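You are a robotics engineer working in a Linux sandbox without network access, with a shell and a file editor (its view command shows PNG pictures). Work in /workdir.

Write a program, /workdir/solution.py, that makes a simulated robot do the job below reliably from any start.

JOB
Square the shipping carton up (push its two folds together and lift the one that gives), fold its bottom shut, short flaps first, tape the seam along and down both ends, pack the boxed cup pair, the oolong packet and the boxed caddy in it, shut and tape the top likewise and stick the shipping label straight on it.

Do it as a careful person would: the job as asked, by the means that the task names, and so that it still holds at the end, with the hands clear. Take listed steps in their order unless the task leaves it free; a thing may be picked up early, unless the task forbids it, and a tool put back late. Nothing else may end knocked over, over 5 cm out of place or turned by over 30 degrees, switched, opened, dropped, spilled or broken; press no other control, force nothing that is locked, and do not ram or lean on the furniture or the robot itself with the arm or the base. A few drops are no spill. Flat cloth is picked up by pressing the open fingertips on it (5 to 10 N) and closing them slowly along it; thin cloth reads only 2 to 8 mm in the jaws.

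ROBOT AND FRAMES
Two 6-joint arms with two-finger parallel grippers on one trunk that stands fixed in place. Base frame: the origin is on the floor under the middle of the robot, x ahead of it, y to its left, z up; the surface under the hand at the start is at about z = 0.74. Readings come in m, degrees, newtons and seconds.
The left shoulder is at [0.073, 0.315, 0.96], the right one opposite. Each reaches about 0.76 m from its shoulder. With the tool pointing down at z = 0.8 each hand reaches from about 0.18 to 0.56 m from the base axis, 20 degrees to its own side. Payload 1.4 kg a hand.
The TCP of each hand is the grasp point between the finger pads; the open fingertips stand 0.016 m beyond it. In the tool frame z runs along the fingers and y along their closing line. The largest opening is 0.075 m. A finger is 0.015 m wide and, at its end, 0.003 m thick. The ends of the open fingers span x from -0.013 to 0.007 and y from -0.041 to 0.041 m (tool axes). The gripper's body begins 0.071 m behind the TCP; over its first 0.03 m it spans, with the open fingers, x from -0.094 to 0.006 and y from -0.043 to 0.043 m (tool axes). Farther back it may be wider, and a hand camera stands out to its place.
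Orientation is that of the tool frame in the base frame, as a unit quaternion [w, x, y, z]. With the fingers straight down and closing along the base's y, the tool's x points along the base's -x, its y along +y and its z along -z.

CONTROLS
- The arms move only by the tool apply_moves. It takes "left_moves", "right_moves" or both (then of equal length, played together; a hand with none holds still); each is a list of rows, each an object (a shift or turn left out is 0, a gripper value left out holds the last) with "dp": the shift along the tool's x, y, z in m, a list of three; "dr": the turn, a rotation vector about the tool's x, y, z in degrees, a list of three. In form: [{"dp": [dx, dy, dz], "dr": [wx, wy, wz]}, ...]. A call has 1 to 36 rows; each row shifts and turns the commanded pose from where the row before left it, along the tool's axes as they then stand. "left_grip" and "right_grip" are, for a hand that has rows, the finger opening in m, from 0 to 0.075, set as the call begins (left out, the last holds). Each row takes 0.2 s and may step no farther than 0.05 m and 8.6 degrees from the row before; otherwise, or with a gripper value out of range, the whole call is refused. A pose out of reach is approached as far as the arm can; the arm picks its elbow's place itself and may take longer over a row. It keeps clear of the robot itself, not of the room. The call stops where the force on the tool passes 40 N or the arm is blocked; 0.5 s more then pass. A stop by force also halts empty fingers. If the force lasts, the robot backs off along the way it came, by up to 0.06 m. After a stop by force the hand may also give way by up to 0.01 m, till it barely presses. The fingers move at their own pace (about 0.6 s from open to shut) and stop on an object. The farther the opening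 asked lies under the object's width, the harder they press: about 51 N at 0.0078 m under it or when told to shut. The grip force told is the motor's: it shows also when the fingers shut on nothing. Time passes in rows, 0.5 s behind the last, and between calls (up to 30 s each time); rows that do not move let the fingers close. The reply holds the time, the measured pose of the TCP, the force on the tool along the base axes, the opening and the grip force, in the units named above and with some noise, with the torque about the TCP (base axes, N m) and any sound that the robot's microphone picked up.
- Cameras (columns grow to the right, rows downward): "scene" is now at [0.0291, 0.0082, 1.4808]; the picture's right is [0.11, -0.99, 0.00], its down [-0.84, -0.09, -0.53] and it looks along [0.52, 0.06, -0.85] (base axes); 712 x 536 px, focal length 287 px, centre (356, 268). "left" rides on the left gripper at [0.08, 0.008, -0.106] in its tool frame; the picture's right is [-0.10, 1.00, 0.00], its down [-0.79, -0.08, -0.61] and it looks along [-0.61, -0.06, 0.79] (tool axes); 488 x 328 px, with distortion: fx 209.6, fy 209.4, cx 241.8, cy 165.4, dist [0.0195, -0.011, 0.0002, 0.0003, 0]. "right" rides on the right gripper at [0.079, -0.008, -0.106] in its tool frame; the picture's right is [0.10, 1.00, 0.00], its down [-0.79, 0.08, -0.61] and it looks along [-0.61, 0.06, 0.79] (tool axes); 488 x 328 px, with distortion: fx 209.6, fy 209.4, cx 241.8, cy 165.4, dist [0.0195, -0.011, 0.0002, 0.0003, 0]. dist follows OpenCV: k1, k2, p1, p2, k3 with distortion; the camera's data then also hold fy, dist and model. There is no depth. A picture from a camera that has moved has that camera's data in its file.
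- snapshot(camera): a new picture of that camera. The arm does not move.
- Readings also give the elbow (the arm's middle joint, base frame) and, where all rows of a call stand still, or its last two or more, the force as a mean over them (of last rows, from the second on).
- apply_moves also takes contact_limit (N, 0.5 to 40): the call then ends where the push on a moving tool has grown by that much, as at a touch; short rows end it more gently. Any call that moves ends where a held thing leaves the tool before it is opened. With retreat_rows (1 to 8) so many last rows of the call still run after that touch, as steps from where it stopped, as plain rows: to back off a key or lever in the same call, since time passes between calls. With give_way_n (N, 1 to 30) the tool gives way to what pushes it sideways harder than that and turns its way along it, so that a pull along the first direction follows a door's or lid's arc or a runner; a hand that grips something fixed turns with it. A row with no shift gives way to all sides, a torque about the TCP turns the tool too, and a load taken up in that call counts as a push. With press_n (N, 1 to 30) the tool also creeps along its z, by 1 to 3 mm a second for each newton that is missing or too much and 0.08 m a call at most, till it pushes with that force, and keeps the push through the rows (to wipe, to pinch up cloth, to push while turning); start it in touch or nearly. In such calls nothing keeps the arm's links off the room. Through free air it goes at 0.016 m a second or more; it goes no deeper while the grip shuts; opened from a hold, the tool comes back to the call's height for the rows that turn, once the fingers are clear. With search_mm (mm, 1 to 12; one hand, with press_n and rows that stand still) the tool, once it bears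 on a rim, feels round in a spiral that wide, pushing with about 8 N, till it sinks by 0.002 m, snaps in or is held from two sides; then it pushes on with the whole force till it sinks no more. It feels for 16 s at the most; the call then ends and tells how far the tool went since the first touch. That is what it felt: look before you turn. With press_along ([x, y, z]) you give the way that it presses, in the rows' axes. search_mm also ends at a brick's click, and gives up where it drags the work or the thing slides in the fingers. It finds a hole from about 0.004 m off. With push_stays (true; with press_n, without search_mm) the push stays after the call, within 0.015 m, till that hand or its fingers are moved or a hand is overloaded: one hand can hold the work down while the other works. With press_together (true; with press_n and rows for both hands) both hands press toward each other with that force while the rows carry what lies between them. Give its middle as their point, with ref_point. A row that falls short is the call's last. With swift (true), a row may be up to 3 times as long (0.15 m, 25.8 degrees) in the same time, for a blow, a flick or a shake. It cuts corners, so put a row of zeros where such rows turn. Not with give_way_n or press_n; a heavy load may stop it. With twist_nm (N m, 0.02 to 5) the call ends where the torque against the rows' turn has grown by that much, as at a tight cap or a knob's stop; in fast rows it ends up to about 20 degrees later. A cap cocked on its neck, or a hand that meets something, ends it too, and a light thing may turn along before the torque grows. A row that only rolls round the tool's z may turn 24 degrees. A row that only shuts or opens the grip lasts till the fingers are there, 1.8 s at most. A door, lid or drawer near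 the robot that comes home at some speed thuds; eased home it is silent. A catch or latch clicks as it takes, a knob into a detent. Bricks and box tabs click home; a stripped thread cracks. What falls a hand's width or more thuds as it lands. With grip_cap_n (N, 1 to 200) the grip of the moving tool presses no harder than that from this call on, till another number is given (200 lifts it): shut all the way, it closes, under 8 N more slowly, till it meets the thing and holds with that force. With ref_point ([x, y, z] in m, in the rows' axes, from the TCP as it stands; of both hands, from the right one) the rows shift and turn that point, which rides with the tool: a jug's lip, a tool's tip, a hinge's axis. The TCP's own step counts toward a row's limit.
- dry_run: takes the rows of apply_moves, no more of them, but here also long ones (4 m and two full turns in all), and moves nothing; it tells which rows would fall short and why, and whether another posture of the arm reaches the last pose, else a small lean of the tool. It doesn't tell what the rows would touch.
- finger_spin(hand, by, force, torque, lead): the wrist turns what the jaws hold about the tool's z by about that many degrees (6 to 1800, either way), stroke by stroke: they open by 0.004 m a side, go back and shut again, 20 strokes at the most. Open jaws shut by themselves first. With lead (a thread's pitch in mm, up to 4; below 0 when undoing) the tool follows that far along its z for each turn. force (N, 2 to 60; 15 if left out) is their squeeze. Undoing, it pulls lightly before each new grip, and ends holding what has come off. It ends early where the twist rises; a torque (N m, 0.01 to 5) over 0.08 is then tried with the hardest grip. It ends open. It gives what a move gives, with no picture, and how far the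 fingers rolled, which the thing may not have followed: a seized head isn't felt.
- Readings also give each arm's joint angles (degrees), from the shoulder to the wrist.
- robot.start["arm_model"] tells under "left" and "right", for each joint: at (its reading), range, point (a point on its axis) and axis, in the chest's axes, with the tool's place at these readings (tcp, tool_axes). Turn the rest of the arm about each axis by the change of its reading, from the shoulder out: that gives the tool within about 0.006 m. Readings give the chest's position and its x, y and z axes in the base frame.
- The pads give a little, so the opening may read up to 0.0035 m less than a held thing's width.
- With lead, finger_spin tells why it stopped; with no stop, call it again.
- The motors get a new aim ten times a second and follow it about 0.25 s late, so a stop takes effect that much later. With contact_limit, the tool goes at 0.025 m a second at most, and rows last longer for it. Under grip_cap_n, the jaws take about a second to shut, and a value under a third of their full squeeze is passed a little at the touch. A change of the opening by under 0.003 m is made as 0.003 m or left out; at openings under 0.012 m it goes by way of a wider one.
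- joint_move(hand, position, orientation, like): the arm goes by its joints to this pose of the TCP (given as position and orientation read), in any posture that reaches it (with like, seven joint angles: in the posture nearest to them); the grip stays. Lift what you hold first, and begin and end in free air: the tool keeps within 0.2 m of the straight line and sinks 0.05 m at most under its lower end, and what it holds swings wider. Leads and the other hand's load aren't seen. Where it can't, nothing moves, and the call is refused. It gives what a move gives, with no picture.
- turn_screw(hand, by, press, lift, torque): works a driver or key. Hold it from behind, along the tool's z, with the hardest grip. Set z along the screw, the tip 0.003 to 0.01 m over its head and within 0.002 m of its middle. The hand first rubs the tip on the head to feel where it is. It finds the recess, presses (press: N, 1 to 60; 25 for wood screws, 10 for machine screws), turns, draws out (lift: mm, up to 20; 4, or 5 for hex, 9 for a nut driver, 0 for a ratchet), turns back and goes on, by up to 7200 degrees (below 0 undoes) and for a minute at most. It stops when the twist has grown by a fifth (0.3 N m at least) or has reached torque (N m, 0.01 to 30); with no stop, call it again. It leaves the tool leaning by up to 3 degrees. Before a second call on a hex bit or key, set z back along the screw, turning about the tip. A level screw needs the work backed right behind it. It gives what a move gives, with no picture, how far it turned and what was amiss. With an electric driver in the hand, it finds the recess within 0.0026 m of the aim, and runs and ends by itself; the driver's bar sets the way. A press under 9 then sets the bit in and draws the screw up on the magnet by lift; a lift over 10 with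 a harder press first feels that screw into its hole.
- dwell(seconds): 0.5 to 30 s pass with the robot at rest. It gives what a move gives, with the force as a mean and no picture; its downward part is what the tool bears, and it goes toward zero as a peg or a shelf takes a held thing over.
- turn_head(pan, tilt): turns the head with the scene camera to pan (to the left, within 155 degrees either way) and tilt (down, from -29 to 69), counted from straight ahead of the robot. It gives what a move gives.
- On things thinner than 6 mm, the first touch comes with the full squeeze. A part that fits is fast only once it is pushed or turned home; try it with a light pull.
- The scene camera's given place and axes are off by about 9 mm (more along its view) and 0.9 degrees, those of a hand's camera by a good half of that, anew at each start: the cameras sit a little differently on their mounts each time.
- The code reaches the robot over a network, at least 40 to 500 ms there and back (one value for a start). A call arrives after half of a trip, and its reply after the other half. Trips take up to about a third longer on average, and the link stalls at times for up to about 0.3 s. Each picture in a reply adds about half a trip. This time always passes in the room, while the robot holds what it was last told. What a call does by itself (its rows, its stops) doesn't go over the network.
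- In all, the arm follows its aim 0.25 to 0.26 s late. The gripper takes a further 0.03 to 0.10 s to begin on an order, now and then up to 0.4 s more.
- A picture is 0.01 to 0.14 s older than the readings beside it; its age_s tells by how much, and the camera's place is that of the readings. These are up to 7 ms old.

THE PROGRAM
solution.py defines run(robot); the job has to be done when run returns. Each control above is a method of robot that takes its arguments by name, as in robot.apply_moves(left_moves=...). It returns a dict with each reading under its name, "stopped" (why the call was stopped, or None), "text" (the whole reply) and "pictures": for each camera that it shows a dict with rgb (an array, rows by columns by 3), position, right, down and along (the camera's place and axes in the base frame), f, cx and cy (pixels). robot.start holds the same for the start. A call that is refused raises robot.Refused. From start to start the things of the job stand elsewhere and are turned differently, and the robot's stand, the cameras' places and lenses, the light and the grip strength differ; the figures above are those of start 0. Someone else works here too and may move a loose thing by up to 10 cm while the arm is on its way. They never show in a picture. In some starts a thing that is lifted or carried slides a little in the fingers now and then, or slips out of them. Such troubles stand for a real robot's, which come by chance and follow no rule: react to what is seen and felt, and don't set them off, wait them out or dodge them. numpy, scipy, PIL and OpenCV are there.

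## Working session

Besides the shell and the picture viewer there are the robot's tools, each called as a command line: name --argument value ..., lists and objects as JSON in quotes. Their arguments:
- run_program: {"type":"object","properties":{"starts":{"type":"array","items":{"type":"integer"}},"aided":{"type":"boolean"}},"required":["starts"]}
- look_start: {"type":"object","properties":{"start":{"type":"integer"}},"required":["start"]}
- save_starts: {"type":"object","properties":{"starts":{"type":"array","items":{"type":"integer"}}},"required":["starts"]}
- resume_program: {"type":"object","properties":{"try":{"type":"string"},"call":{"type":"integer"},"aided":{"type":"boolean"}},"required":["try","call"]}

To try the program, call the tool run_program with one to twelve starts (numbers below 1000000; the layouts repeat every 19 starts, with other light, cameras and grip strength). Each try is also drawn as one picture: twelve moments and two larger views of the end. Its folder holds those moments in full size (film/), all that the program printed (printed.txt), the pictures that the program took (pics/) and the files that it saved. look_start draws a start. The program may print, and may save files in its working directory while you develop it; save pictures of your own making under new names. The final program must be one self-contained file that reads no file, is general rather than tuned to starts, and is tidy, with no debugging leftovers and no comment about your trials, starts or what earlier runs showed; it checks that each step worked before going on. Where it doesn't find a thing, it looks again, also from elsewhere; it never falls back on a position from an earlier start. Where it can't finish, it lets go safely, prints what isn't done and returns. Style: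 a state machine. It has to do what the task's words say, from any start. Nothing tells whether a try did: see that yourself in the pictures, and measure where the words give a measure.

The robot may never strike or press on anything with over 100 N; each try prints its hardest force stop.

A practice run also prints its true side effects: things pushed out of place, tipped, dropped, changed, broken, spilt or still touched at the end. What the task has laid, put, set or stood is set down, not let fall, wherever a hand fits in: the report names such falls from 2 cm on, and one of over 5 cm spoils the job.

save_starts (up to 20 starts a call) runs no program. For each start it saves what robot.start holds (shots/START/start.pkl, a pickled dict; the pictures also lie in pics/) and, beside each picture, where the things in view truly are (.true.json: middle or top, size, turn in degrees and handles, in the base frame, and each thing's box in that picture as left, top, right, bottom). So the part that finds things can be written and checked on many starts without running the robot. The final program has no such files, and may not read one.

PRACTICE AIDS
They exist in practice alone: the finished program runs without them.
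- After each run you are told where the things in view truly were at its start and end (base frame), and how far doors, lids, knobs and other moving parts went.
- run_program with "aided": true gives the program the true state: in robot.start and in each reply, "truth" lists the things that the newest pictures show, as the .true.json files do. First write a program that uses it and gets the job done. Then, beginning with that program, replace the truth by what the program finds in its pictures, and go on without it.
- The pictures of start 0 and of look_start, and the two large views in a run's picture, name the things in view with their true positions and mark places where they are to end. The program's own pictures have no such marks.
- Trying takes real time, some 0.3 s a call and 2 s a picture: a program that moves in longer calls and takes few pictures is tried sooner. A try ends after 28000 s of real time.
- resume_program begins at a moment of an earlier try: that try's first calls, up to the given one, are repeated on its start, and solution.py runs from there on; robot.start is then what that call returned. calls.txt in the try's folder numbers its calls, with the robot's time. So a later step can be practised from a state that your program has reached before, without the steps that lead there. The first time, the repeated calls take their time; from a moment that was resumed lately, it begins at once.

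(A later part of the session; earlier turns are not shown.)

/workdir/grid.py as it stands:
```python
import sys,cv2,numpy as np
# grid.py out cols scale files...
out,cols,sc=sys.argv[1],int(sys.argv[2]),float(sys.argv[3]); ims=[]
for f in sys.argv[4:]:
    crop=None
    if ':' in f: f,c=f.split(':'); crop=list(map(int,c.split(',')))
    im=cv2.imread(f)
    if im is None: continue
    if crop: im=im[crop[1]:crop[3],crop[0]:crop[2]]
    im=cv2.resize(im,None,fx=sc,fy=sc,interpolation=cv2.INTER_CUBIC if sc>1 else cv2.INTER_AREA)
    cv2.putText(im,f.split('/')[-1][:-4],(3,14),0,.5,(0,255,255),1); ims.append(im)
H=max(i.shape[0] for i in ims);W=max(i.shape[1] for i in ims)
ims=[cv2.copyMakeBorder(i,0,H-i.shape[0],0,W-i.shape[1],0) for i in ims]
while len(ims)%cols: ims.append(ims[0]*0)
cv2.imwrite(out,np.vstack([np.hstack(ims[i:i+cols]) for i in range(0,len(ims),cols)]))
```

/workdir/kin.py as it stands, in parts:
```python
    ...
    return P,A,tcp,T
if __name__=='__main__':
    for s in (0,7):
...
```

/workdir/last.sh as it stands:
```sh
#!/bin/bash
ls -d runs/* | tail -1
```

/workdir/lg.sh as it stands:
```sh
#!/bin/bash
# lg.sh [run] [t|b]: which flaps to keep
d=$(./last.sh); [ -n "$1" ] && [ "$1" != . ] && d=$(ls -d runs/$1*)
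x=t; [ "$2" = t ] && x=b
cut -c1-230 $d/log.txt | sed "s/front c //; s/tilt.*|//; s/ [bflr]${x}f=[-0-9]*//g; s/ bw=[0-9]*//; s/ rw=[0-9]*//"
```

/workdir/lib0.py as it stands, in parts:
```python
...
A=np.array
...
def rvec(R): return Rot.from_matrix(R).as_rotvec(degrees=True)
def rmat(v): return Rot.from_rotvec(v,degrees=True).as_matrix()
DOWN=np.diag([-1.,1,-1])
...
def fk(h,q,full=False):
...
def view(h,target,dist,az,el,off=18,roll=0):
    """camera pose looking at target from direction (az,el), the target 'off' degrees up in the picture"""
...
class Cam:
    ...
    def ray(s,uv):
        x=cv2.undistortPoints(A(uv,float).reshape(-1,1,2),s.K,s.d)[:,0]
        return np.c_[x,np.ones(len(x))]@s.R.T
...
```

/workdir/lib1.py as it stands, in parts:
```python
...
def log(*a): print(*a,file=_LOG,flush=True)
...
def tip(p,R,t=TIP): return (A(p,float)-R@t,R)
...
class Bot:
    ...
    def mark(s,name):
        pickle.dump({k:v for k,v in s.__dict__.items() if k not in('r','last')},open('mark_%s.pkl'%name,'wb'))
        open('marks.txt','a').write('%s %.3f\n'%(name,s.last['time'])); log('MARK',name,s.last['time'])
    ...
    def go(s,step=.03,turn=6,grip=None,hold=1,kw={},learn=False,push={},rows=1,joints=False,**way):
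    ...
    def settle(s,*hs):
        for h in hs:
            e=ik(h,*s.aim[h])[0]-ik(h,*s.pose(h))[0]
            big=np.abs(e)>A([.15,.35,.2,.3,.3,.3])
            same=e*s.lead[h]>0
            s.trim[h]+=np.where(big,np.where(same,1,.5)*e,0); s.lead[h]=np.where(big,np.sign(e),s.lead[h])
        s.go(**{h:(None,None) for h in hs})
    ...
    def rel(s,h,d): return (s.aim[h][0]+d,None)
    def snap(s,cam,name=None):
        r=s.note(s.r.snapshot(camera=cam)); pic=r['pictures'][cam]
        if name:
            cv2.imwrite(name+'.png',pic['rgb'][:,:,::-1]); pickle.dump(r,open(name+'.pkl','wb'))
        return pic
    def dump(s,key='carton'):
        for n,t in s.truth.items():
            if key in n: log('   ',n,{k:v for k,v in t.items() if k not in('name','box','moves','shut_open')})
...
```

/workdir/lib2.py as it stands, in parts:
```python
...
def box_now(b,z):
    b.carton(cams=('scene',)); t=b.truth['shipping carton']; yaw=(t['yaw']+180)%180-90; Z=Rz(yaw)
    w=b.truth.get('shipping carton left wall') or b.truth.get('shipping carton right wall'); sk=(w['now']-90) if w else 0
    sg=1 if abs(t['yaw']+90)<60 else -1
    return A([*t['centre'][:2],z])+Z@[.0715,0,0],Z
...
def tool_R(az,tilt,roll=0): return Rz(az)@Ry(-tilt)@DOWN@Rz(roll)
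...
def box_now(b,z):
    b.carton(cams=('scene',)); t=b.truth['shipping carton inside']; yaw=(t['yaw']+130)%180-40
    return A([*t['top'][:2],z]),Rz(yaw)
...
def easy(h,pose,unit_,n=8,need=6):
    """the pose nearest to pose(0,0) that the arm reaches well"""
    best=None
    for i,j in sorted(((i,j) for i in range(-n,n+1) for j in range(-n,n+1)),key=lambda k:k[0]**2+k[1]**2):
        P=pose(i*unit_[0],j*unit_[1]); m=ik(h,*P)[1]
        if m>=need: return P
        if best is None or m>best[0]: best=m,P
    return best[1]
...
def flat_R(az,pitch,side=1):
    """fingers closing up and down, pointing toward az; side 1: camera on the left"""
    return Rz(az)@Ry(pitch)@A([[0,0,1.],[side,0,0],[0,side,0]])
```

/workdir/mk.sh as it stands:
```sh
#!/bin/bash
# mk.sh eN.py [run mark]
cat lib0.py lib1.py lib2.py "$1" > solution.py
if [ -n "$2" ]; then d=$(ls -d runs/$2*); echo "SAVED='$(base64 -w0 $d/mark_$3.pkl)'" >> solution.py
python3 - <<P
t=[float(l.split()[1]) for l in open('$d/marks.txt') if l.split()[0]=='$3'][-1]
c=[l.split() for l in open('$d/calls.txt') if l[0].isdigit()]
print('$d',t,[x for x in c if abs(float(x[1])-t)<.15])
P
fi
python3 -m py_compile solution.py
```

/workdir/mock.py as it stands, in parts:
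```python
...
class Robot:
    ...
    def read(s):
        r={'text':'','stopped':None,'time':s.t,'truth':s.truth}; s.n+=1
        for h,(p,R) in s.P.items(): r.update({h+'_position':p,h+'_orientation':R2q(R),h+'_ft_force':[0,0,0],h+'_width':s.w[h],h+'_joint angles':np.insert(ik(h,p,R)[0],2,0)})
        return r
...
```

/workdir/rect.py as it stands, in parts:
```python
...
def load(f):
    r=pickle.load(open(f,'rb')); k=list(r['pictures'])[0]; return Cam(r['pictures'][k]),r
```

```bash
cd /workdir && ./lg.sh . t | cut -c1-150; d=$(./last.sh); python3 grid.py tmp/a.png 4 0.8 $d/{a,b,c,f}_r.png $d/{b,c,e,f}_l.png
```

```text
   CARTON None [0.431, 0.048, 0.79] yaw -31.0  btf=90 ftf=90 ltf=89 lw=87
t824.6 l [0.3028 0.0371 0.8246] e [ 1  0 -1] [-0.3 -0.3 -0.2] F [-8.7  6.1  1.5] w 0.0
t824.6 r [ 0.482  -0.0837  0.8115] e [-5 -1 -9] [-0.1  1.4  0.2] F [ 8.2 -4.  -1.7] w 0.0
   CARTON t0 [0.431, 0.049, 0.79] yaw -31.0  btf=90 ftf=90 ltf=89 lw=87
  >> stopped in row 3 (left hand): the arm was blocked (hand on something outside); the commanded pose is now the measured one
t826.3 l [0.3159 0.0704 0.8232] e [0 0 0] [0. 0. 0.] F [-0.6  0.3  0.2] w 0.0
t826.3 r [ 0.4637 -0.0925  0.8106] e [0 0 0] [0. 0. 0.] F [-1.5 -0.7  0.4] w 0.0
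t827.7 l [0.3373 0.0985 0.8234] e [ 2  1 -1] [-0.3  0.2  2.6] F [-6.5  7.3 -0.5] w 0.0
t827.7 r [ 0.4374 -0.091   0.8146] e [-12   1  -7] [0.4 2.1 3.3] F [ 6.5 -5.7 -2.7] w 0.0
t829.1 l [0.361  0.1214 0.8236] e [ 3  0 -1] [-0.2 -0.5  1.5] F [-4.9  6.2 -1.5] w 0.0
t829.1 r [ 0.412  -0.0869  0.8165] e [-14   2  -6] [0.6 2.7 2.6] F [ 4.1 -6.2 -3.7] w 0.0
t830.5 l [0.3862 0.1381 0.8229] e [ 3 -1 -1] [-0.4 -0.7  1.5] F [-2.9  5.4 -1. ] w 0.0
t830.5 r [ 0.3896 -0.0768  0.8185] e [-12   4  -5] [0.9 2.2 2.8] F [ 3.2 -4.6 -2.4] w 0.0
   CARTON t1 [0.469, 0.039, 0.793] yaw -87.0  btf=90 ftf=90 ltf=89 lw=87 rtf=89
   CARTON t2 [0.47, 0.039, 0.79] yaw -87.0  btf=90 ftf=90 ltf=89 lw=87 rtf=89
MARK a 836.9
t842.7 r [ 0.5438 -0.3281  0.8242] e [ 0  4 -4] [-0.   0.7  1.1] F [-1.7 -0.6  1.2] w 0.0239
t843.6 r [ 0.5436 -0.3326  0.8272] e [ 0 -1 -1] [-0.2 -0.1  0.1] F [ 2.8  0.7 -2.6] w 0.0239
t847.6 l [ 0.5157 -0.1805  0.9514] e [11 -2 14] [-2.1 -1.7  0.9] F [-4.   4.2 -1.1] w 0.0
    shipping label {'centre': [0.628, -0.335, 0.815], 'size': [0.062, 0.1, 0.0], 'yaw': -90.0, 'tilt': 0, 'foot_top_z': [0.814, 0.816]}
    label feeder {'centre': [0.661, -0.335, 0.777], 'size': [0.12, 0.118, 0.075], 'yaw': -90.0, 'tilt': 0, 'foot_top_z': [0.74, 0.815]}
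t850.0 r [ 0.5804 -0.3306  0.8268] e [3 1 5] [-0.1 -1.   0.5] F [-2.   0.3  1. ] w 0.0239
t850.9 r [ 0.578  -0.3307  0.8221] e [1 1 0] [-0.2 -0.1 -0.1] F [ 0.7 -0.7  0.5] w 0.0239
    shipping label {'centre': [0.628, -0.335, 0.815], 'size': [0.062, 0.1, 0.0], 'yaw': -90.0, 'tilt': 0, 'foot_top_z': [0.814, 0.816]}
    label feeder {'centre': [0.661, -0.335, 0.777], 'size': [0.12, 0.118, 0.075], 'yaw': -90.0, 'tilt': 0, 'foot_top_z': [0.74, 0.815]}
t853.7 r [ 0.579  -0.3311  0.8266] e [2 1 5] [-0.4 -1.3  0.3] F [-2.7 -0.5  3.7] w 0.0004
    shipping label {'centre': [0.629, -0.335, 0.823], 'size': [0.062, 0.1, 0.0], 'yaw': -90.0, 'tilt': 0, 'foot_top_z': [0.815, 0.831]}
    label feeder {'centre': [0.661, -0.335, 0.777], 'size': [0.12, 0.118, 0.075], 'yaw': -90.0, 'tilt': 0, 'foot_top_z': [0.74, 0.815]}
MARK b 853.7
t855.6 r [ 0.5676 -0.3304  0.834 ] e [ 0  2 -3] [0.  0.2 0.2] F [ 3.   0.7 -2.1] w 0.0004
    shipping label {'centre': [0.617, -0.332, 0.827], 'size': [0.062, 0.1, 0.0], 'yaw': -90.0, 'tilt': 8, 'foot_top_z': [0.815, 0.839]}
    label feeder {'centre': [0.661, -0.335, 0.777], 'size': [0.12, 0.118, 0.075], 'yaw': -90.0, 'tilt': 0, 'foot_top_z': [0.74, 0.815]}
t857.8 r [ 0.5444 -0.329   0.8618] e [1 3 0] [-0.1 -0.2  0.7] F [ 2.1  0.8 -2.1] w 0.0004
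    shipping label {'centre': [0.59, -0.331, 0.843], 'size': [0.062, 0.1, 0.0], 'yaw': -90.0, 'tilt': 30, 'foot_top_z': [0.815, 0.87]}
    label feeder {'centre': [0.661, -0.335, 0.777], 'size': [0.12, 0.118, 0.075], 'yaw': -90.0, 'tilt': 0, 'foot_top_z': [0.74, 0.815]}
t860.2 r [ 0.4847 -0.3305  0.8932] e [1 2 1] [-0.3 -0.4  0.5] F [ 2.2 -0.2 -2.1] w 0.0004
    shipping label {'centre': [0.528, -0.333, 0.872], 'size': [0.062, 0.1, 0.0], 'yaw': -90.0, 'tilt': 35, 'foot_top_z': [0.841, 0.904]}
    label feeder {'centre': [0.661, -0.335, 0.777], 'size': [0.12, 0.118, 0.075], 'yaw': -90.0, 'tilt': 0, 'foot_top_z': [0.74, 0.815]}
MARK c 860.2
```

View /workdir/tmp/a.png

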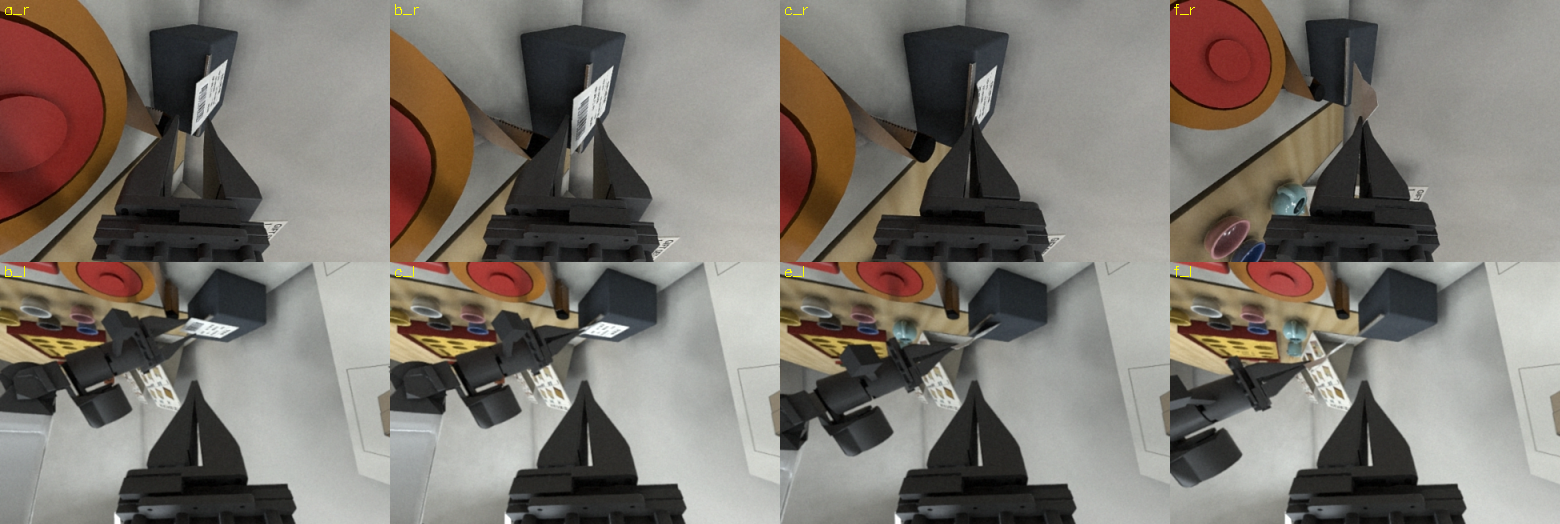

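```bash
cd /workdir && cat > e38.py <<'E'
def run(robot):
    b=Bot(robot); b.quiet=True
    b.go(joints=True,left=([.33,.3,1.0],DOWN))
    C,Z=box_now(b,.841); V=-.036
    def P(th,p=28,du=0,dz=0): a=math.radians(th); return tip(C+Z@[V,.05-.087*math.cos(a)+du,.087*math.sin(a)+.002+dz],Z@flat_R(90,p,1))
    def see(n):
        b.truth={}; b.snap('right',n+'_r'); b.snap('scene',n+'_s'); b.snap('left',n+'_l'); t=b.truth.get('shipping label')
        if t: log(n,'label',np.round((A(t['centre'])-C)@Z*1000),t['yaw'],t['tilt'],t['foot_top_z'],'carton',b.truth.get('shipping carton',{}).get('centre'))
    b.go(joints=True,right=[([.42,-.2,.95],flat_R(45,28,1)),P(35,dz=.03)]); b.settle('right'); b.quiet=False
    b.go(joints=True,left=easy('left',lambda i,j:view('left',C+Z@[V,0,0],.24,130+i,35+j,22),(4,3),need=3)); see('a'); b.mark('a')
    b.go(step=.005,right=P(35)); see('b')
    b.go(step=.005,right=[P(28),P(20)]); see('c')
    b.go(step=.005,right=[P(12),P(4)]); see('d'); b.mark('b')
    D=lambda u,z,v=V: tip(C+Z@[v,u,z],Z@tool_R(-90,25))
    b.go(joints=True,grip={'left':.03},left=D(.03,.04)); b.settle('left')
    b.go(step=.008,left=D(.03,.002)); b.go(rows=3,left=D(.03,0),push={'left':[0,0,-6]}); see('e')
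    b.go(rows=3,grip={'right':.014},right=P(4,dz=.005)); see('f')
    b.go(step=.004,right=P(4,du=-.02,dz=.004)); see('g')
    b.go(step=.01,right=P(4,du=-.06,dz=.03)); see('h')
    for u in(.01,-.015,-.04):
        b.go(step=.01,left=[b.rel('left',[0,0,.012]),D(u,.012)],push={'left':[0,0,0]}); b.go(rows=4,hold=2,left=D(u,0),push={'left':[0,0,-6]})
    b.go(left=D(0,.08),push={'left':[0,0,0]})
    b.go(joints=True,left=easy('left',lambda i,j:view('left',C+Z@[V,0,0],.2,130+i,35+j,22),(4,3),need=3)); see('i'); b.mark('c')
E
./mk.sh e38.py 058 c && python3 mock.py runs/058_start2/mark_c.pkl
```

```text
runs/058_start2 860.2 [['624', '860.2', 's', 'apply_moves'], ['625', '860.2', 's', 'snapshot'], ['626', '860.3', 's', 'snapshot']]
mock ok 23 calls 32 s
```

resume_program --try "058_start2" --call 626 --aided true

```text
start 2: the program ran to its end; ended at 907 s after 50 calls; force stops 0; side effects: none; picture: runs/059_start2/film.png
truly, at the start (base frame, m): shipping carton middle [0.451, 0.109, 0.742], turned -90.0 degrees; boxed cup pair middle [0.312, 0.384, 0.759], turned -35.0 degrees; shipping carton inside top [0.408, 0.109, 0.813], turned -90.0 degrees; oolong packet middle [0.453, 0.318, 0.757], turned 132.0 degrees; boxed caddy middle [0.554, 0.417, 0.76], turned -129.0 degrees; shipping label middle [0.628, -0.335, 0.815], turned -90.0 degrees; shipping carton back bottom flap middle [0.366, -0.03, 0.751], turned to 0.0 degrees (shut 90.0, open 0.0); millstone lid middle [0.345, 0.51, 0.752], turned 90.0 degrees; shipping carton back wall middle [0.45, -0.031, 0.751], turned to 178.0 degrees (shut 90.0, open 0.0); shipping carton front bottom flap middle [0.367, 0.109, 0.742], turned to 0.0 degrees (shut 90.0, open 0.0); millstone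 bowl middle [0.475, 0.524, 0.771], turned -30.0 degrees; shipping carton left bottom flap middle [0.371, 0.14, 0.748], turned to 0.0 degrees (shut 90.0, open 0.0); shipping carton left wall middle [0.451, 0.139, 0.748], turned to 2.0 degrees (shut 90.0, open 0.0); infuser basket middle [0.335, 0.6, 0.758], turned 90.0 degrees; shipping carton back top flap middle [0.534, -0.031, 0.751], turned to 0.0 degrees (shut 90.0, open 0.0); shipping carton left top flap middle [0.531, 0.139, 0.748], turned to 0.0 degrees (shut 90.0, open 0.0)
truly, at the end (base frame, m): shipping carton middle [0.47, 0.039, 0.79], turned -87.0 degrees; shipping label middle [0.362, 0.032, 0.84], turned 3.0 degrees; shipping carton right top flap middle [0.401, -0.034, 0.834], turned to 89.7 degrees (shut 90.0, open 0.0); shipping carton back top flap middle [0.363, 0.027, 0.838], turned to 90.0 degrees (shut 90.0, open 0.0); shipping carton right wall middle [0.405, -0.07, 0.79], turned to 87.3 degrees (shut 90.0, open 0.0); shipping carton left top flap middle [0.396, 0.098, 0.834], turned to 89.7 degrees (shut 90.0, open 0.0); shipping carton front top flap middle [0.434, 0.037, 0.838], turned to 89.9 degrees (shut 90.0, open 0.0); shipping carton back wall middle [0.327, 0.024, 0.79], turned to 92.7 degrees (shut 90.0, open 0.0); shipping carton left wall middle [0.393, 0.134, 0.79], turned to 87.3 degrees (shut 90.0, open 0.0); red tape gun middle [0.423, -0.296, 0.769], turned -3.0 degrees; carton leaflet middle [0.656, 0.065, 0.886], turned -84.0 degrees; label feeder middle [0.661, -0.335, 0.777], turned -90.0 degrees; tasting cup middle [0.4, -0.5, 0.754], turned 90.0 degrees; tasting cup middle [0.32, -0.5, 0.754], turned 90.0 degrees
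truly, parts that move: shipping carton back bottom flap turns from 90 (shut) to 0 (open) degrees: 0 at the start, 0 to 90 on the way, 90 at the end; shipping carton back wall turns from 90 (shut) to 0 (open) degrees: 178 at the start, 92.7 to 178 on the way, 92.7 at the end; shipping carton front bottom flap turns from 90 (shut) to 0 (open) degrees: 0 at the start, 0 to 0 on the way, 0 at the end; shipping carton left bottom flap turns from 90 (shut) to 0 (open) degrees: 0 at the start, 0 to 0 on the way, 0 at the end; shipping carton left wall turns from 90 (shut) to 0 (open) degrees: 2 at the start, 2 to 87.3 on the way, 87.3 at the end; shipping carton back top flap turns from 90 (shut) to 0 (open) degrees: 0 at the start, 0 to 90.1 on the way, 90 at the end; shipping carton left top flap turns from 90 (shut) to 0 (open) degrees: 0 at the start, 0 to 89.7 on the way, 89.7 at the end; shipping carton right wall turns from 90 (shut) to 0 (open) degrees: 87.3 at the start, 87.3 to 87.3 on the way, 87.3 at the end
```

```bash
cd /workdir && ./lg.sh . t | cut -c1-150; d=$(./last.sh); python3 grid.py tmp/a.png 4 0.8 $d/{a,d,g,h}_r.png $d/{a,d,h,i}_l.png;  python3 grid.py tmp/b.png 4 2.4 $d/{a,d,h,i}_s.png:300,220,460,340; python3 grid.py tmp/c.png 1 1 tmp/a.png tmp/b.png; python3 -c "
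import cv2;i=cv2.imread('tmp/c.png');cv2.imwrite('tmp/c.png',i[:820])"
```

```text
   CARTON None  btf=90 ftf=90 ltf=89 lw=87 rtf=89
t872.5 l [0.3253 0.0785 0.9514] e [ 6 -3  4] [-1.2 -0.7  1.2] F [0.2 0.8 2.1] w 0.0
a label [-37.  11.  58.] 3.0 39 [0.866, 0.933] carton [0.47, 0.039, 0.79]
MARK a 872.5
t874.8 r [ 0.3615 -0.0053  0.9021] e [0 0 2] [ 0.1  0.  -0.2] F [-0.5 -0.4  1.4] w 0.0004
b label [-36.  12.  29.] 3.0 37 [0.84, 0.899] carton [0.47, 0.039, 0.79]
t877.1 r [ 0.362  -0.0165  0.8821] e [ 0 -1  2] [-0.2 -0.1  0.2] F [0.7 0.  1. ] w 0.0004
c label [-36.   6.  19.] 3.0 22 [0.84, 0.879] carton [0.47, 0.039, 0.79]
t879.3 r [ 0.3621 -0.0201  0.8607] e [0 1 4] [ 0.6 -0.1  0.4] F [ 0.1 -0.3  2.4] w 0.0004
d label [-36.   4.   8.] 3.0 0 [0.84, 0.858] carton [0.47, 0.039, 0.79]
MARK b 879.3
t882.0 l [0.3687 0.0657 0.8972] e [ 8 -4  3] [-1.7 -1.6  1. ] F [-3.   1.2  0. ] w 0.03
t882.9 l [0.3629 0.0698 0.8969] e [2 0 3] [ 0.1 -0.6  0.2] F [-2.9  1.4 -0.1] w 0.03
t884.7 l [0.3617 0.0702 0.8596] e [1 1 3] [ 0.2 -0.6 -0.2] F [-0.2  0.9  1.6] w 0.03
t886.1 l [0.3615 0.0707 0.8585] e [1 1 4] [ 0.4 -0.5 -0.2] F [0.4 0.1 9.7] w 0.03
e label [-36.   4.   8.] 3.0 0 [0.84, 0.858] carton [0.47, 0.039, 0.79]
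t887.7 r [ 0.3603 -0.0209  0.8642] e [-2  0  3] [0.6 0.1 0.5] F [ 0.2 -0.3 -1. ] w 0.0144
f label [-36.   3.   5.] 3.0 0 [0.84, 0.852] carton [0.47, 0.039, 0.79]
t890.0 r [ 0.363  -0.0411  0.8608] e [0 0 0] [0.  0.1 0.3] F [ 1.6  0.4 -1.6] w 0.0141
g label [-36.   2.  -1.] 3.0 0 [0.84, 0.841] carton [0.47, 0.039, 0.79]
t892.0 r [ 0.3663 -0.0819  0.8855] e [ 1 -1 -1] [-0.1  0.1  0.3] F [-1.   0.1 -1.9] w 0.0144
h label [-36.   2.  -1.] 3.0 0 [0.84, 0.841] carton [0.47, 0.039, 0.79]
t894.1 l [0.3637 0.0516 0.8695] e [2 2 3] [ 0.2 -0.3  0.1] F [-2.2  2.  -0.3] w 0.03
t895.9 l [0.3597 0.0552 0.8586] e [-2  6  4] [1.3 0.7 0.3] F [-0.5  1.2 13.3] w 0.0296
t897.7 l [0.3639 0.0263 0.871 ] e [1 2 5] [ 0.3 -0.3  0.1] F [-3.1  2.   0.2] w 0.03
t899.4 l [0.3602 0.0296 0.8588] e [-3  5  5] [1.5 0.7 0.3] F [-1.2  1.1 11.9] w 0.0296
t901.2 l [0.3665 0.0017 0.8711] e [2 2 5] [ 0.  -0.3  0.1] F [-2.2  1.5  0.3] w 0.03
t903.0 l [0.3626 0.006  0.859 ] e [-1  6  5] [1.5 0.4 0.4] F [-0.5  1.6 11.8] w 0.03
t904.5 l [0.3649 0.0404 0.942 ] e [3 1 8] [-1.  -1.1  0.4] F [-0.7  0.7 -1.3] w 0.03
t906.9 l [0.3422 0.0595 0.9286] e [2 3 4] [ 0.6 -0.4  0.3] F [ 2.4 -1.   1.2] w 0.03
i label [-36.   2.  -1.] 3.0 0 [0.84, 0.84] carton [0.47, 0.039, 0.79]
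MARK c 906.9
```

View /workdir/tmp/c.png

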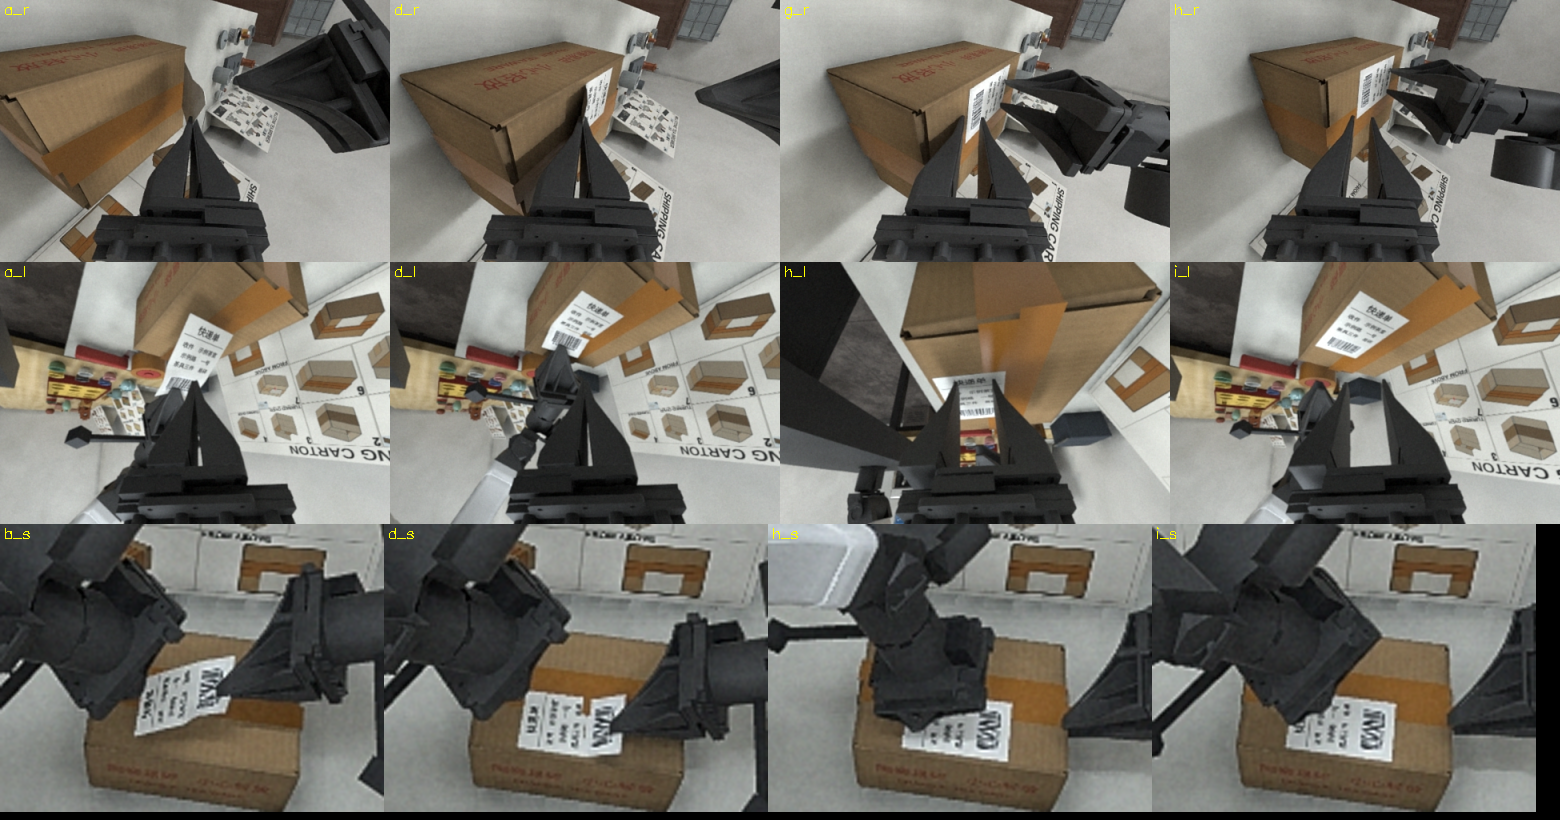

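```bash
cd /workdir; ls -d runs/007*; ls runs/007_start2 | tr '\n' ' '; cat runs/007_start2/solution.py | tail -25; python3 -c "
import cv2,scipy;print(cv2.__version__,scipy.__version__,hasattr(cv2,'SIFT_create'))
import pickle;s=pickle.load(open('shots/2/start.pkl','rb'));print(s.keys());print({k:v for k,v in s['pictures']['scene'].items() if k!='rgb'});print({k:v for k,v in s['pictures']['left'].items() if k!='rgb'})"
```

```text
runs/007_start17
runs/007_start2
calls.txt film film.png l00.pkl l00.png l01.pkl l01.png l02.pkl l02.png l03.pkl l03.png l04.pkl l04.png l05.pkl l05.png l06.pkl l06.png l07.pkl l07.png l08.pkl l08.png l09.pkl l09.png l10.pkl l10.png l11.pkl l11.png l12.pkl l12.png l13.pkl l13.png log.pkl pics printed.txt r00.pkl r00.png r01.pkl r01.png r02.pkl r02.png r03.pkl r03.png r04.pkl r04.png r05.pkl r05.png r06.pkl r06.png r07.pkl r07.png r08.pkl r08.png r09.pkl r09.png r10.pkl r10.png r11.pkl r11.png r12.pkl r12.png r13.pkl r13.png s0.pkl s0.png solution.py         for n in sorted(t):
            if n.startswith('shipping carton ') and 'now' in t[n]: o+=' %s=%d'%(''.join(w[0] for w in n.split()[2:]),t[n]['now'])
        print('   CARTON',name,o)
def run(robot):
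    b=Bot(robot); rng=np.random.default_rng(1); log=[]
    c=b.truth['shipping carton']; C=A(c['centre'])+Rz(c['yaw'])@[.07,0,0]
    b.go(left=([.25,.45,1.0],DOWN),right=([.25,-.4,1.0],DOWN))
    b.snap('scene','s0')
    for h in HANDS:
        s=SIDE[h]; k=0
        while k<14:
            p,R=view(h,C+rng.uniform(-.03,.03,3)*[1,1,0],rng.uniform(.26,.33),180-s*rng.uniform(-10,100),rng.uniform(40,88),15,rng.uniform(-60,60))
            q,m=ik(h,p,R)
            if m<8 or p[2]<.83 or p[0]<.24 or p[0]>C[0]+.06: continue
            if min(ik(h,*w)[1] for w in b.interp(b.cmd[h],(p,R),10))<3: continue
            for j in range(3):
                if j: p,R=fk(h,q+rng.normal(0,2.5,6))
                q0=b.q(h)
                r=b.go(**{h:(p,R)})
                log.append((h,q0,ik(h,*b.cmd[h])[0],b.q(h),r))
                if j==0:
                    b.snap(h,'%s%02d'%(h[0],k)); log.append((h,q0,ik(h,*b.cmd[h])[0],b.q(h),None))
            k+=1
        b.go(**{h:([.25,.45*s,1.0],DOWN)})
    pickle.dump(log,open('log.pkl','wb'))
4.12.0 1.16.1 True
dict_keys(['stopped', 'text', 'time', 'left_position', 'left_orientation', 'left_ft_force', 'left_ft_torque', 'left_width', 'left_grip_force', 'left_joint angles', 'left_elbow', 'right_position', 'right_orientation', 'right_ft_force', 'right_ft_torque', 'right_width', 'right_grip_force', 'right_joint angles', 'right_elbow', 'chest position', 'chest axes', 'head pan, tilt', 'pictures', 'arm_model'])
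{'position': array([0.029 , 0.0153, 1.482 ]), 'right': array([ 0.2003, -0.9797,  0.    ]), 'down': array([-0.8242, -0.1685, -0.5406]), 'along': array([ 0.5297,  0.1083, -0.8413]), 'f': 304.5, 'cx': 356.0, 'cy': 268.0, 'age_s': 0.041}
{'position': array([0.2874, 0.358 , 1.0591]), 'right': array([0.118 , 0.9929, 0.0103]), 'down': array([ 0.7826, -0.0994,  0.6146]), 'along': array([ 0.6112, -0.0645, -0.7888]), 'f': 209.6, 'cx': 241.8, 'cy': 165.4, 'fy': 209.4, 'dist': array([ 0.0195, -0.011 ,  0.0002,  0.0003,  0.    ]), 'model': 'radial', 'age_s': 0.04}
```

```bash
cd /workdir && cat > sfm.py <<'E'
import sys,glob,time
exec(open('/workdir/lib0.py').read())
from scipy.optimize import least_squares
from scipy.sparse import lil_matrix, coo_matrix
import scipy.sparse as sp, scipy.sparse.linalg as spl
sift=cv2.SIFT_create(nfeatures=2500,contrastThreshold=.025)
def feats(cam,hand):
    g=cv2.cvtColor(cam.rgb,cv2.COLOR_RGB2GRAY); g=cv2.resize(g,None,fx=1.5,fy=1.5,interpolation=cv2.INTER_CUBIC)
    m=np.full(g.shape,255,np.uint8)
    if hand: cv2.fillPoly(m,[(A([[70,328],[80,230],[170,135],[320,135],[410,230],[420,328]])*1.5).astype(np.int32)],0)
    k,d=sift.detectAndCompute(g,m)
    d=np.sqrt(d/d.sum(1,keepdims=True))
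    uv=(A([p.pt for p in k])+.5-.25)/1.5-.5
    return uv,d
def match(a,b,ca,cb,tol=.05):
    S=a[1]@b[1].T; j=S.argmax(1); best=S.max(1); S2=S.copy(); S2[np.arange(len(j)),j]=0
    ok=(np.sqrt(np.maximum(0,2-2*best))<.8*np.sqrt(2-2*S2.max(1)))&(S.argmax(0)[j]==np.arange(len(j)))
    i=np.where(ok)[0]; j=j[i]
    if len(i)<10: return None
    ra=ca.ray(a[0][i]); rb=cb.ray(b[0][j]); n=np.cross(ra,rb); nn=np.linalg.norm(n,axis=1); d=cb.p-ca.p
    ta=(np.cross(d,rb)*n).sum(1)/nn**2; tb=(np.cross(d,ra)*n).sum(1)/nn**2
    ok=(np.abs(n@d)/nn<tol)&(ta>.05)&(tb>.05)&(ta<1.5)
    i,j,ra,rb=i[ok],j[ok],ra[ok],rb[ok]
    if len(i)<10: return None
    E,m=cv2.findEssentialMat((ra@ca.R)[:,:2],(rb@cb.R)[:,:2],np.eye(3),cv2.RANSAC,.999,1.2/210)
    if m is None or m.sum()<10: return None
    m=m[:,0]>0; return i[m],j[m]
def tracks(cams,hands):
    F=[feats(c,h) for c,h in zip(cams,hands)]; par={}
    def f(x):
        while par.setdefault(x,x)!=x: x=par[x]
        return x
    for a in range(len(cams)):
        for b in range(a):
            m=match(F[a],F[b],cams[a],cams[b])
            if m is not None:
                for i,j in zip(*m): par[f((a,*np.round(F[a][0][i],1)))]=f((b,*np.round(F[b][0][j],1)))
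    T={}
    for x in list(par): T.setdefault(f(x),[]).append(x)
    return [t for t in T.values() if len({x[0] for x in t})==len(t) and len(t)>=3]
def skew(v): 
    S=np.zeros((len(v),3,3)); S[:,0,1]=-v[:,2];S[:,0,2]=v[:,1];S[:,1,0]=v[:,2];S[:,1,2]=-v[:,0];S[:,2,0]=-v[:,1];S[:,2,1]=v[:,0]; return S
def ba(cams,T,sig=(.02,4),its=25):
    ci=A([x[0] for t in T for x in t]); pi=A([k for k,t in enumerate(T) for x in t]); uv=A([x[1:] for t in T for x in t])
    xn=np.zeros((len(ci),2)); fo=A([c.K[0,0] for c in cams])[ci]
    for k,c in enumerate(cams):
        if (ci==k).any(): xn[ci==k]=(c.ray(uv[ci==k])@c.R)[:,:2]
    P0=A([c.p for c in cams]); R0=A([c.R for c in cams]); P=P0.copy(); R=R0.copy()
    d=np.einsum('nij,nj->ni',R[ci],np.c_[xn,np.ones(len(xn))]); d/=np.linalg.norm(d,axis=1,keepdims=True)
    M=np.eye(3)-d[:,:,None]*d[:,None]; H=np.zeros((len(T),3,3)); g=np.zeros((len(T),3)); np.add.at(H,pi,M); np.add.at(g,pi,np.einsum('nij,nj->ni',M,P[ci]))
    X=np.linalg.solve(H+1e-6*np.eye(3),g[:,:,None])[:,:,0]; nc=len(cams)
    for it in range(its):
        v=X[pi]-P[ci]; c=np.einsum('nji,nj->ni',R[ci],v); z=np.maximum(c[:,2:],.03); r=(c[:,:2]/z-xn)*fo[:,None]
        s=max(.7,20*.7**it); e=np.linalg.norm(r,axis=1); w=1/np.sqrt(1+(e/s)**2)/.5*(c[:,2]>.03)
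        D=np.zeros((len(c),2,3)); D[:,0,0]=D[:,1,1]=1/z[:,0]; D[:,:,2]=-c[:,:2]/z**2; D*=(fo*w)[:,None,None]
        JX=D@R[ci].transpose(0,2,1); J=np.concatenate([-JX,JX@skew(v),JX],2)
        cols=np.c_[ci[:,None]*6+np.arange(6),nc*6+pi[:,None]*3+np.arange(3)]
        Js=coo_matrix((J.ravel(),(np.repeat(np.arange(2*len(c)),9),np.repeat(cols,2,0).ravel())),shape=(2*len(c),nc*6+3*len(T))).tocsr()
        pw=np.r_[np.tile([1/sig[0]**2]*3+[1/np.radians(sig[1])**2]*3,nc),np.full(3*len(T),1.)]
        x0=np.r_[np.c_[P-P0,Rot.from_matrix(R@R0.transpose(0,2,1)).as_rotvec()].ravel(),np.zeros(3*len(T))]
        dx=spl.spsolve((Js.T@Js+sp.diags(pw+100)).tocsc(),-(Js.T@(r*w[:,None]).ravel()+pw*x0))
        dc=dx[:nc*6].reshape(-1,6); P+=dc[:,:3]; R=Rot.from_rotvec(dc[:,3:]).as_matrix()@R; X+=dx[nc*6:].reshape(-1,3)
    return P,R,X,e,ci,pi
if __name__=='__main__':
    d=sys.argv[1]; fs=sorted(glob.glob(d+'/[lrs][0-9]*.pkl')); cams=[]; hs=[]
    for f in fs:
        r=pickle.load(open(f,'rb')); n,p=next(iter(r['pictures'].items())); cams.append(Cam(p)); hs.append(n)
    t=time.time(); T=tracks(cams,[h!='scene' for h in hs]); print(len(T),time.time()-t)
    P,R,X,e,ci,pi=ba(cams,T); print(time.time()-t,np.median(e))
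    for k,c in enumerate(cams): print(fs[k][-7:-4],(e[ci==k]<1.5).sum(),np.round((P[k]-c.p)*1000),np.round(rvec(R[k]@c.R.T),1),np.round(rvec(c.R.T@R[k]),1))
    pickle.dump((fs,hs,P,R,X,e,ci,pi),open(d+'/ba.pkl','wb'))
E
python3 sfm.py runs/007_start17; python3 grid.py tmp/a.png 5 .55 runs/007_start17/l0[0-4].png runs/007_start17/r0[0-4].png
```

```text
605 3.9182398319244385
7.0029075145721436 0.2446288114013315
l00 86 [ 3. -1. -2.] [ 1.3 -0.5  2. ] [ 1.4  1.9 -0.6]
l01 57 [3. 2. 0.] [ 0.8 -1.3  2.6] [ 1.5  1.4 -2.1]
l02 24 [-4. -5. -0.] [ 1.7 -0.2  1.5] [ 0.7  2.1 -0.5]
l03 112 [-2.  0. -3.] [0.2 0.  0.2] [-0.2  0.2 -0.1]
l04 49 [ 3. -1. -5.] [1.1 2.1 1.4] [ 0.5  2.7 -0.2]
l05 75 [ 6. -3. -2.] [0.2 0.2 2.5] [-0.4  1.9 -1.5]
l06 41 [-1. -6. -3.] [ 0.8 -1.1  2.3] [-1.   2.3 -1. ]
l07 46 [-1. -1. -2.] [1.8 1.7 1.9] [ 2.4  1.8 -0.9]
l08 54 [ 5. -2. -2.] [ 0.5 -0.7  1.4] [-0.3  1.6 -0.3]
l09 35 [ 2. -3. -4.] [0.9 0.  0.9] [-0.3  1.2 -0.3]
l10 195 [ 1.  2. -4.] [0.8 1.4 0.4] [0.3 1.6 0.4]
l11 81 [10.  1. 11.] [1.5 1.4 1.8] [ 2.2 -0.1 -1.5]
l12 198 [ 2. -1. -6.] [0.8 0.4 1. ] [-0.6  1.2 -0.2]
l13 67 [ 6. -0. -5.] [0.1 0.7 1.5] [ 0.1  1.5 -0.7]
r00 50 [ 4.  2. -7.] [ 1.3 -1.2 -0.8] [-1.2 -0.8  1.3]
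r01 116 [ 5. -0. -3.] [-1.3 -1.7 -0.6] [-2.2 -0.3  0.3]
r02 110 [4. 8. 8.] [-0.7  0.2 -2.1] [-0.6 -1.7  1.3]
r03 142 [-10.   3.   9.] [-0.9  1.  -2.2] [ 0.6 -1.4  2.1]
r04 63 [4. 1. 0.] [ 0.4 -0.4  0.5] [-0.5  0.6 -0.1]
r05 147 [-13.  -1.   2.] [-0.7  0.8 -2. ] [ 1.1 -0.6  1.9]
r06 149 [-4.  0. -4.] [ 0.1  0.1 -0. ] [-0.1  0.1  0.1]
r07 94 [-4. -1.  2.] [-0.4  0.5 -0. ] [0.5 0.4 0.1]
r08 91 [3. 6. 3.] [-0.3 -0.9 -0.6] [-0.8 -0.9 -0.1]
r09 123 [-12.  -3.   1.] [-0.6  0.8 -2.1] [ 0.8 -0.5  2.1]
r10 49 [ 5.  1. -1.] [-0.3 -1.  -0. ] [-1.  -0.3 -0.2]
r11 73 [-6.  7.  7.] [-0.7  0.2 -1.3] [ 0.5 -1.1  0.8]
r12 97 [-11.  -8.  -2.] [-0.8  0.9 -1.9] [0.6 0.1 2.2]
r13 106 [ 6. -2.  1.] [-0.7 -1.3 -0. ] [-1.4  0.2 -0.2]
/s0 46 [-5.  7. 13.] [-0.3  0.  -0. ] [-0.1  0.3 -0.1]
```

View /workdir/tmp/a.png

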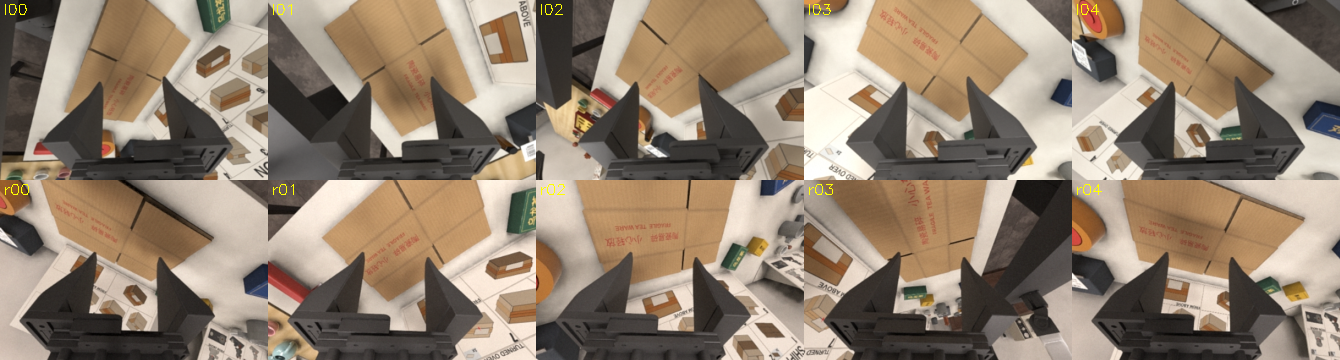

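```bash
cd /workdir && python3 sfm.py runs/007_start2 | head -2 && cat > fit.py <<'E'
import sys
exec(open('/workdir/lib0.py').read())
from scipy.optimize import least_squares
def grav(h,q):
    def U(q):
        p,R,pts=fk(h,q,True)
        return 9.81*(1.2*(pts[0][2]+pts[1][2])/2+1.0*(pts[1][2]+pts[2][2])/2+.45*pts[2][2]+.4*pts[3][2]+.8*(p+R@[-.035,0,-.09])[2])
    return -A([(U(q+np.eye(6)[j]*.01)-U(q))/np.radians(.01) for j in range(6)])
def load(d):
    fs,hs,P,R,X,e,ci,pi=pickle.load(open(d+'/ba.pkl','rb')); D=[]
    for k,f in enumerate(fs):
        r=pickle.load(open(f,'rb')); h=hs[k]
        if h=='scene' or (e[ci==k]<1.5).sum()<20: continue
        c=Cam(r['pictures'][h])
        D.append((h,c,P[k],R[k],r,f))
    return D
if __name__=='__main__':
  for d in sys.argv[1:]:
    D=load(d); L=pickle.load(open(d+'/log.pkl','rb')); Q={}; n={'left':0,'right':0}
    for h,q0,qc,q,r in L:
        if r is None: Q['%s%02d'%(h[0],n[h])]=(q,np.sign(q-q0),qc); n[h]+=1
    dat=[]
    for h,c,P,R,r,f in D:
        q,dr,qc=Q[f[-7:-4]]; p,Rt=fk(h,q); dat.append((h,q,dr,grav(h,q),Rt.T@(c.p-p),Rt.T@c.R,P,R))
    for terms in(['o'],['o','g'],['o','s'],['o','d'],['o','k'],['o','g','s'],['o','g','s','d'],['o','g','s','k']):
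        nb=6+6*len(terms)
        def res(x):
            o=[]
            for h,q,dr,g,mp,mR,P,R in dat:
                y=x[7+nb*(h=='right'):][:nb]; B={'o':1,'g':g/[1,6,6,1.5,1.5,1.5],'s':np.tanh(g/.1),'d':dr,'k':(q-[0,30,90,0,90,0])/60}
                p,Rt=fk(h,q+sum(y[6+6*i:12+6*i]*B[t] for i,t in enumerate(terms)))
                pc=p+Rt@(mp+y[:3]*.001); Rc=Rt@mR@rmat(y[3:6]); G=rmat(x[3:6]); c0=A([.4,0,.9])
                o+=[((G@(P-c0)*(1+x[6]*.01)+c0+x[:3]*.001)-pc)*1000/1.,rvec(G@R@Rc.T)/.2]
            return np.r_[np.concatenate(o),x/np.r_[[20]*3,[2]*4,np.tile(np.r_[[4]*3,[.5]*3,[1.5]*(nb-6)],2)]]
        s=least_squares(res,np.zeros(7+2*nb),loss='soft_l1'); r=s.fun[:6*len(dat)].reshape(-1,6)
        print(d,terms,'rms mm %.1f deg %.2f'%(np.sqrt((r[:,:3]**2).sum(1).mean()),.2*np.sqrt((r[:,3:]**2).sum(1).mean())),'cost %.0f'%s.cost)
        if len(terms)==1 or terms==['o','g','s']:
            print(np.round(s.x[:7],1)); print(np.round(s.x[7:].reshape(2,-1),1))
E
python3 fit.py runs/007_start17 runs/007_start2
```

```text
894 4.204664468765259
10.662957429885864 0.22242697368771375
runs/007_start17 ['o'] rms mm 3.3 deg 1.19 cost 227
[ -0.2   7.1 -13.8   0.7   0.5  -0.6   1. ]
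[[-2.9  0.3  8.6  0.6  0.3  0.3 -0.9 -0.6  2.2 -0.7  0.8 -0.1]
 [-6.   6.6  4.8 -0.6  0.8  0.5  0.3 -0.   1.8 -1.4  0.6  2. ]]
runs/007_start17 ['o', 'g'] rms mm 3.3 deg 1.07 cost 208
runs/007_start17 ['o', 's'] rms mm 3.3 deg 1.09 cost 209
runs/007_start17 ['o', 'd'] rms mm 3.1 deg 0.81 cost 144
runs/007_start17 ['o', 'k'] rms mm 3.2 deg 0.91 cost 170
runs/007_start17 ['o', 'g', 's'] rms mm 3.3 deg 1.06 cost 204
[ -0.3   3.3 -18.6   0.2   0.9  -0.7   0.7]
[[-2.7  0.8 11.7  0.7  0.  -0.  -0.7  0.5  1.4 -0.9  0.5  0.1  0.  -0.6 -1.5  2.3  0.6  0.   0.   0.5  1.4 -0.   0.1  0.1]
 [-5.9  6.2  5.6 -0.4  0.8  0.5 -0.   0.1  1.1 -1.8  0.6  1.9 -0.  -0.   0.1 -0.2 -0.1 -0.  -0.   0.1  1.1  0.3  0.5 -0.1]]
runs/007_start17 ['o', 'g', 's', 'd'] rms mm 3.2 deg 0.73 cost 133
runs/007_start17 ['o', 'g', 's', 'k'] rms mm 3.1 deg 0.84 cost 155
runs/007_start2 ['o'] rms mm 1.2 deg 0.48 cost 64
[-3.4  5.7 -2.9 -0.1 -0.1  0.  -0.1]
[[ 4.6  0.3 -0.5  0.2 -0.1  0.  -0.6  0.4  0.8  0.2  0.4 -0.9]
 [ 3.6  2.1 -2.4  0.2  0.1  0.   1.3  0.3  0.2 -0.8  2.2  0.5]]
runs/007_start2 ['o', 'g'] rms mm 1.0 deg 0.41 cost 53
runs/007_start2 ['o', 's'] rms mm 1.0 deg 0.40 cost 50
runs/007_start2 ['o', 'd'] rms mm 0.8 deg 0.24 cost 26
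runs/007_start2 ['o', 'k'] rms mm 1.1 deg 0.32 cost 41
runs/007_start2 ['o', 'g', 's'] rms mm 1.0 deg 0.38 cost 48
[-3.7  5.7 -5.9 -0.1  0.3 -0.  -0.1]
[[ 4.9  0.3  1.3  0.2 -0.3 -0.1 -0.7  0.5  0.4  0.4  0.3 -0.9  0.  -0.2 -0.6  0.9 -0.1  0.1 -0.   0.5  0.4  0.2  0.3  1.1]
 [ 3.7  1.9 -1.8  0.3  0.   0.   1.2  0.3  0.1 -0.9  1.9  0.5 -0.   0.1 -0.   1.   0.1  0.  -0.   0.3  0.1 -0.1  0.1  0.2]]
runs/007_start2 ['o', 'g', 's', 'd'] rms mm 0.7 deg 0.17 cost 18
runs/007_start2 ['o', 'g', 's', 'k'] rms mm 1.0 deg 0.31 cost 37
```

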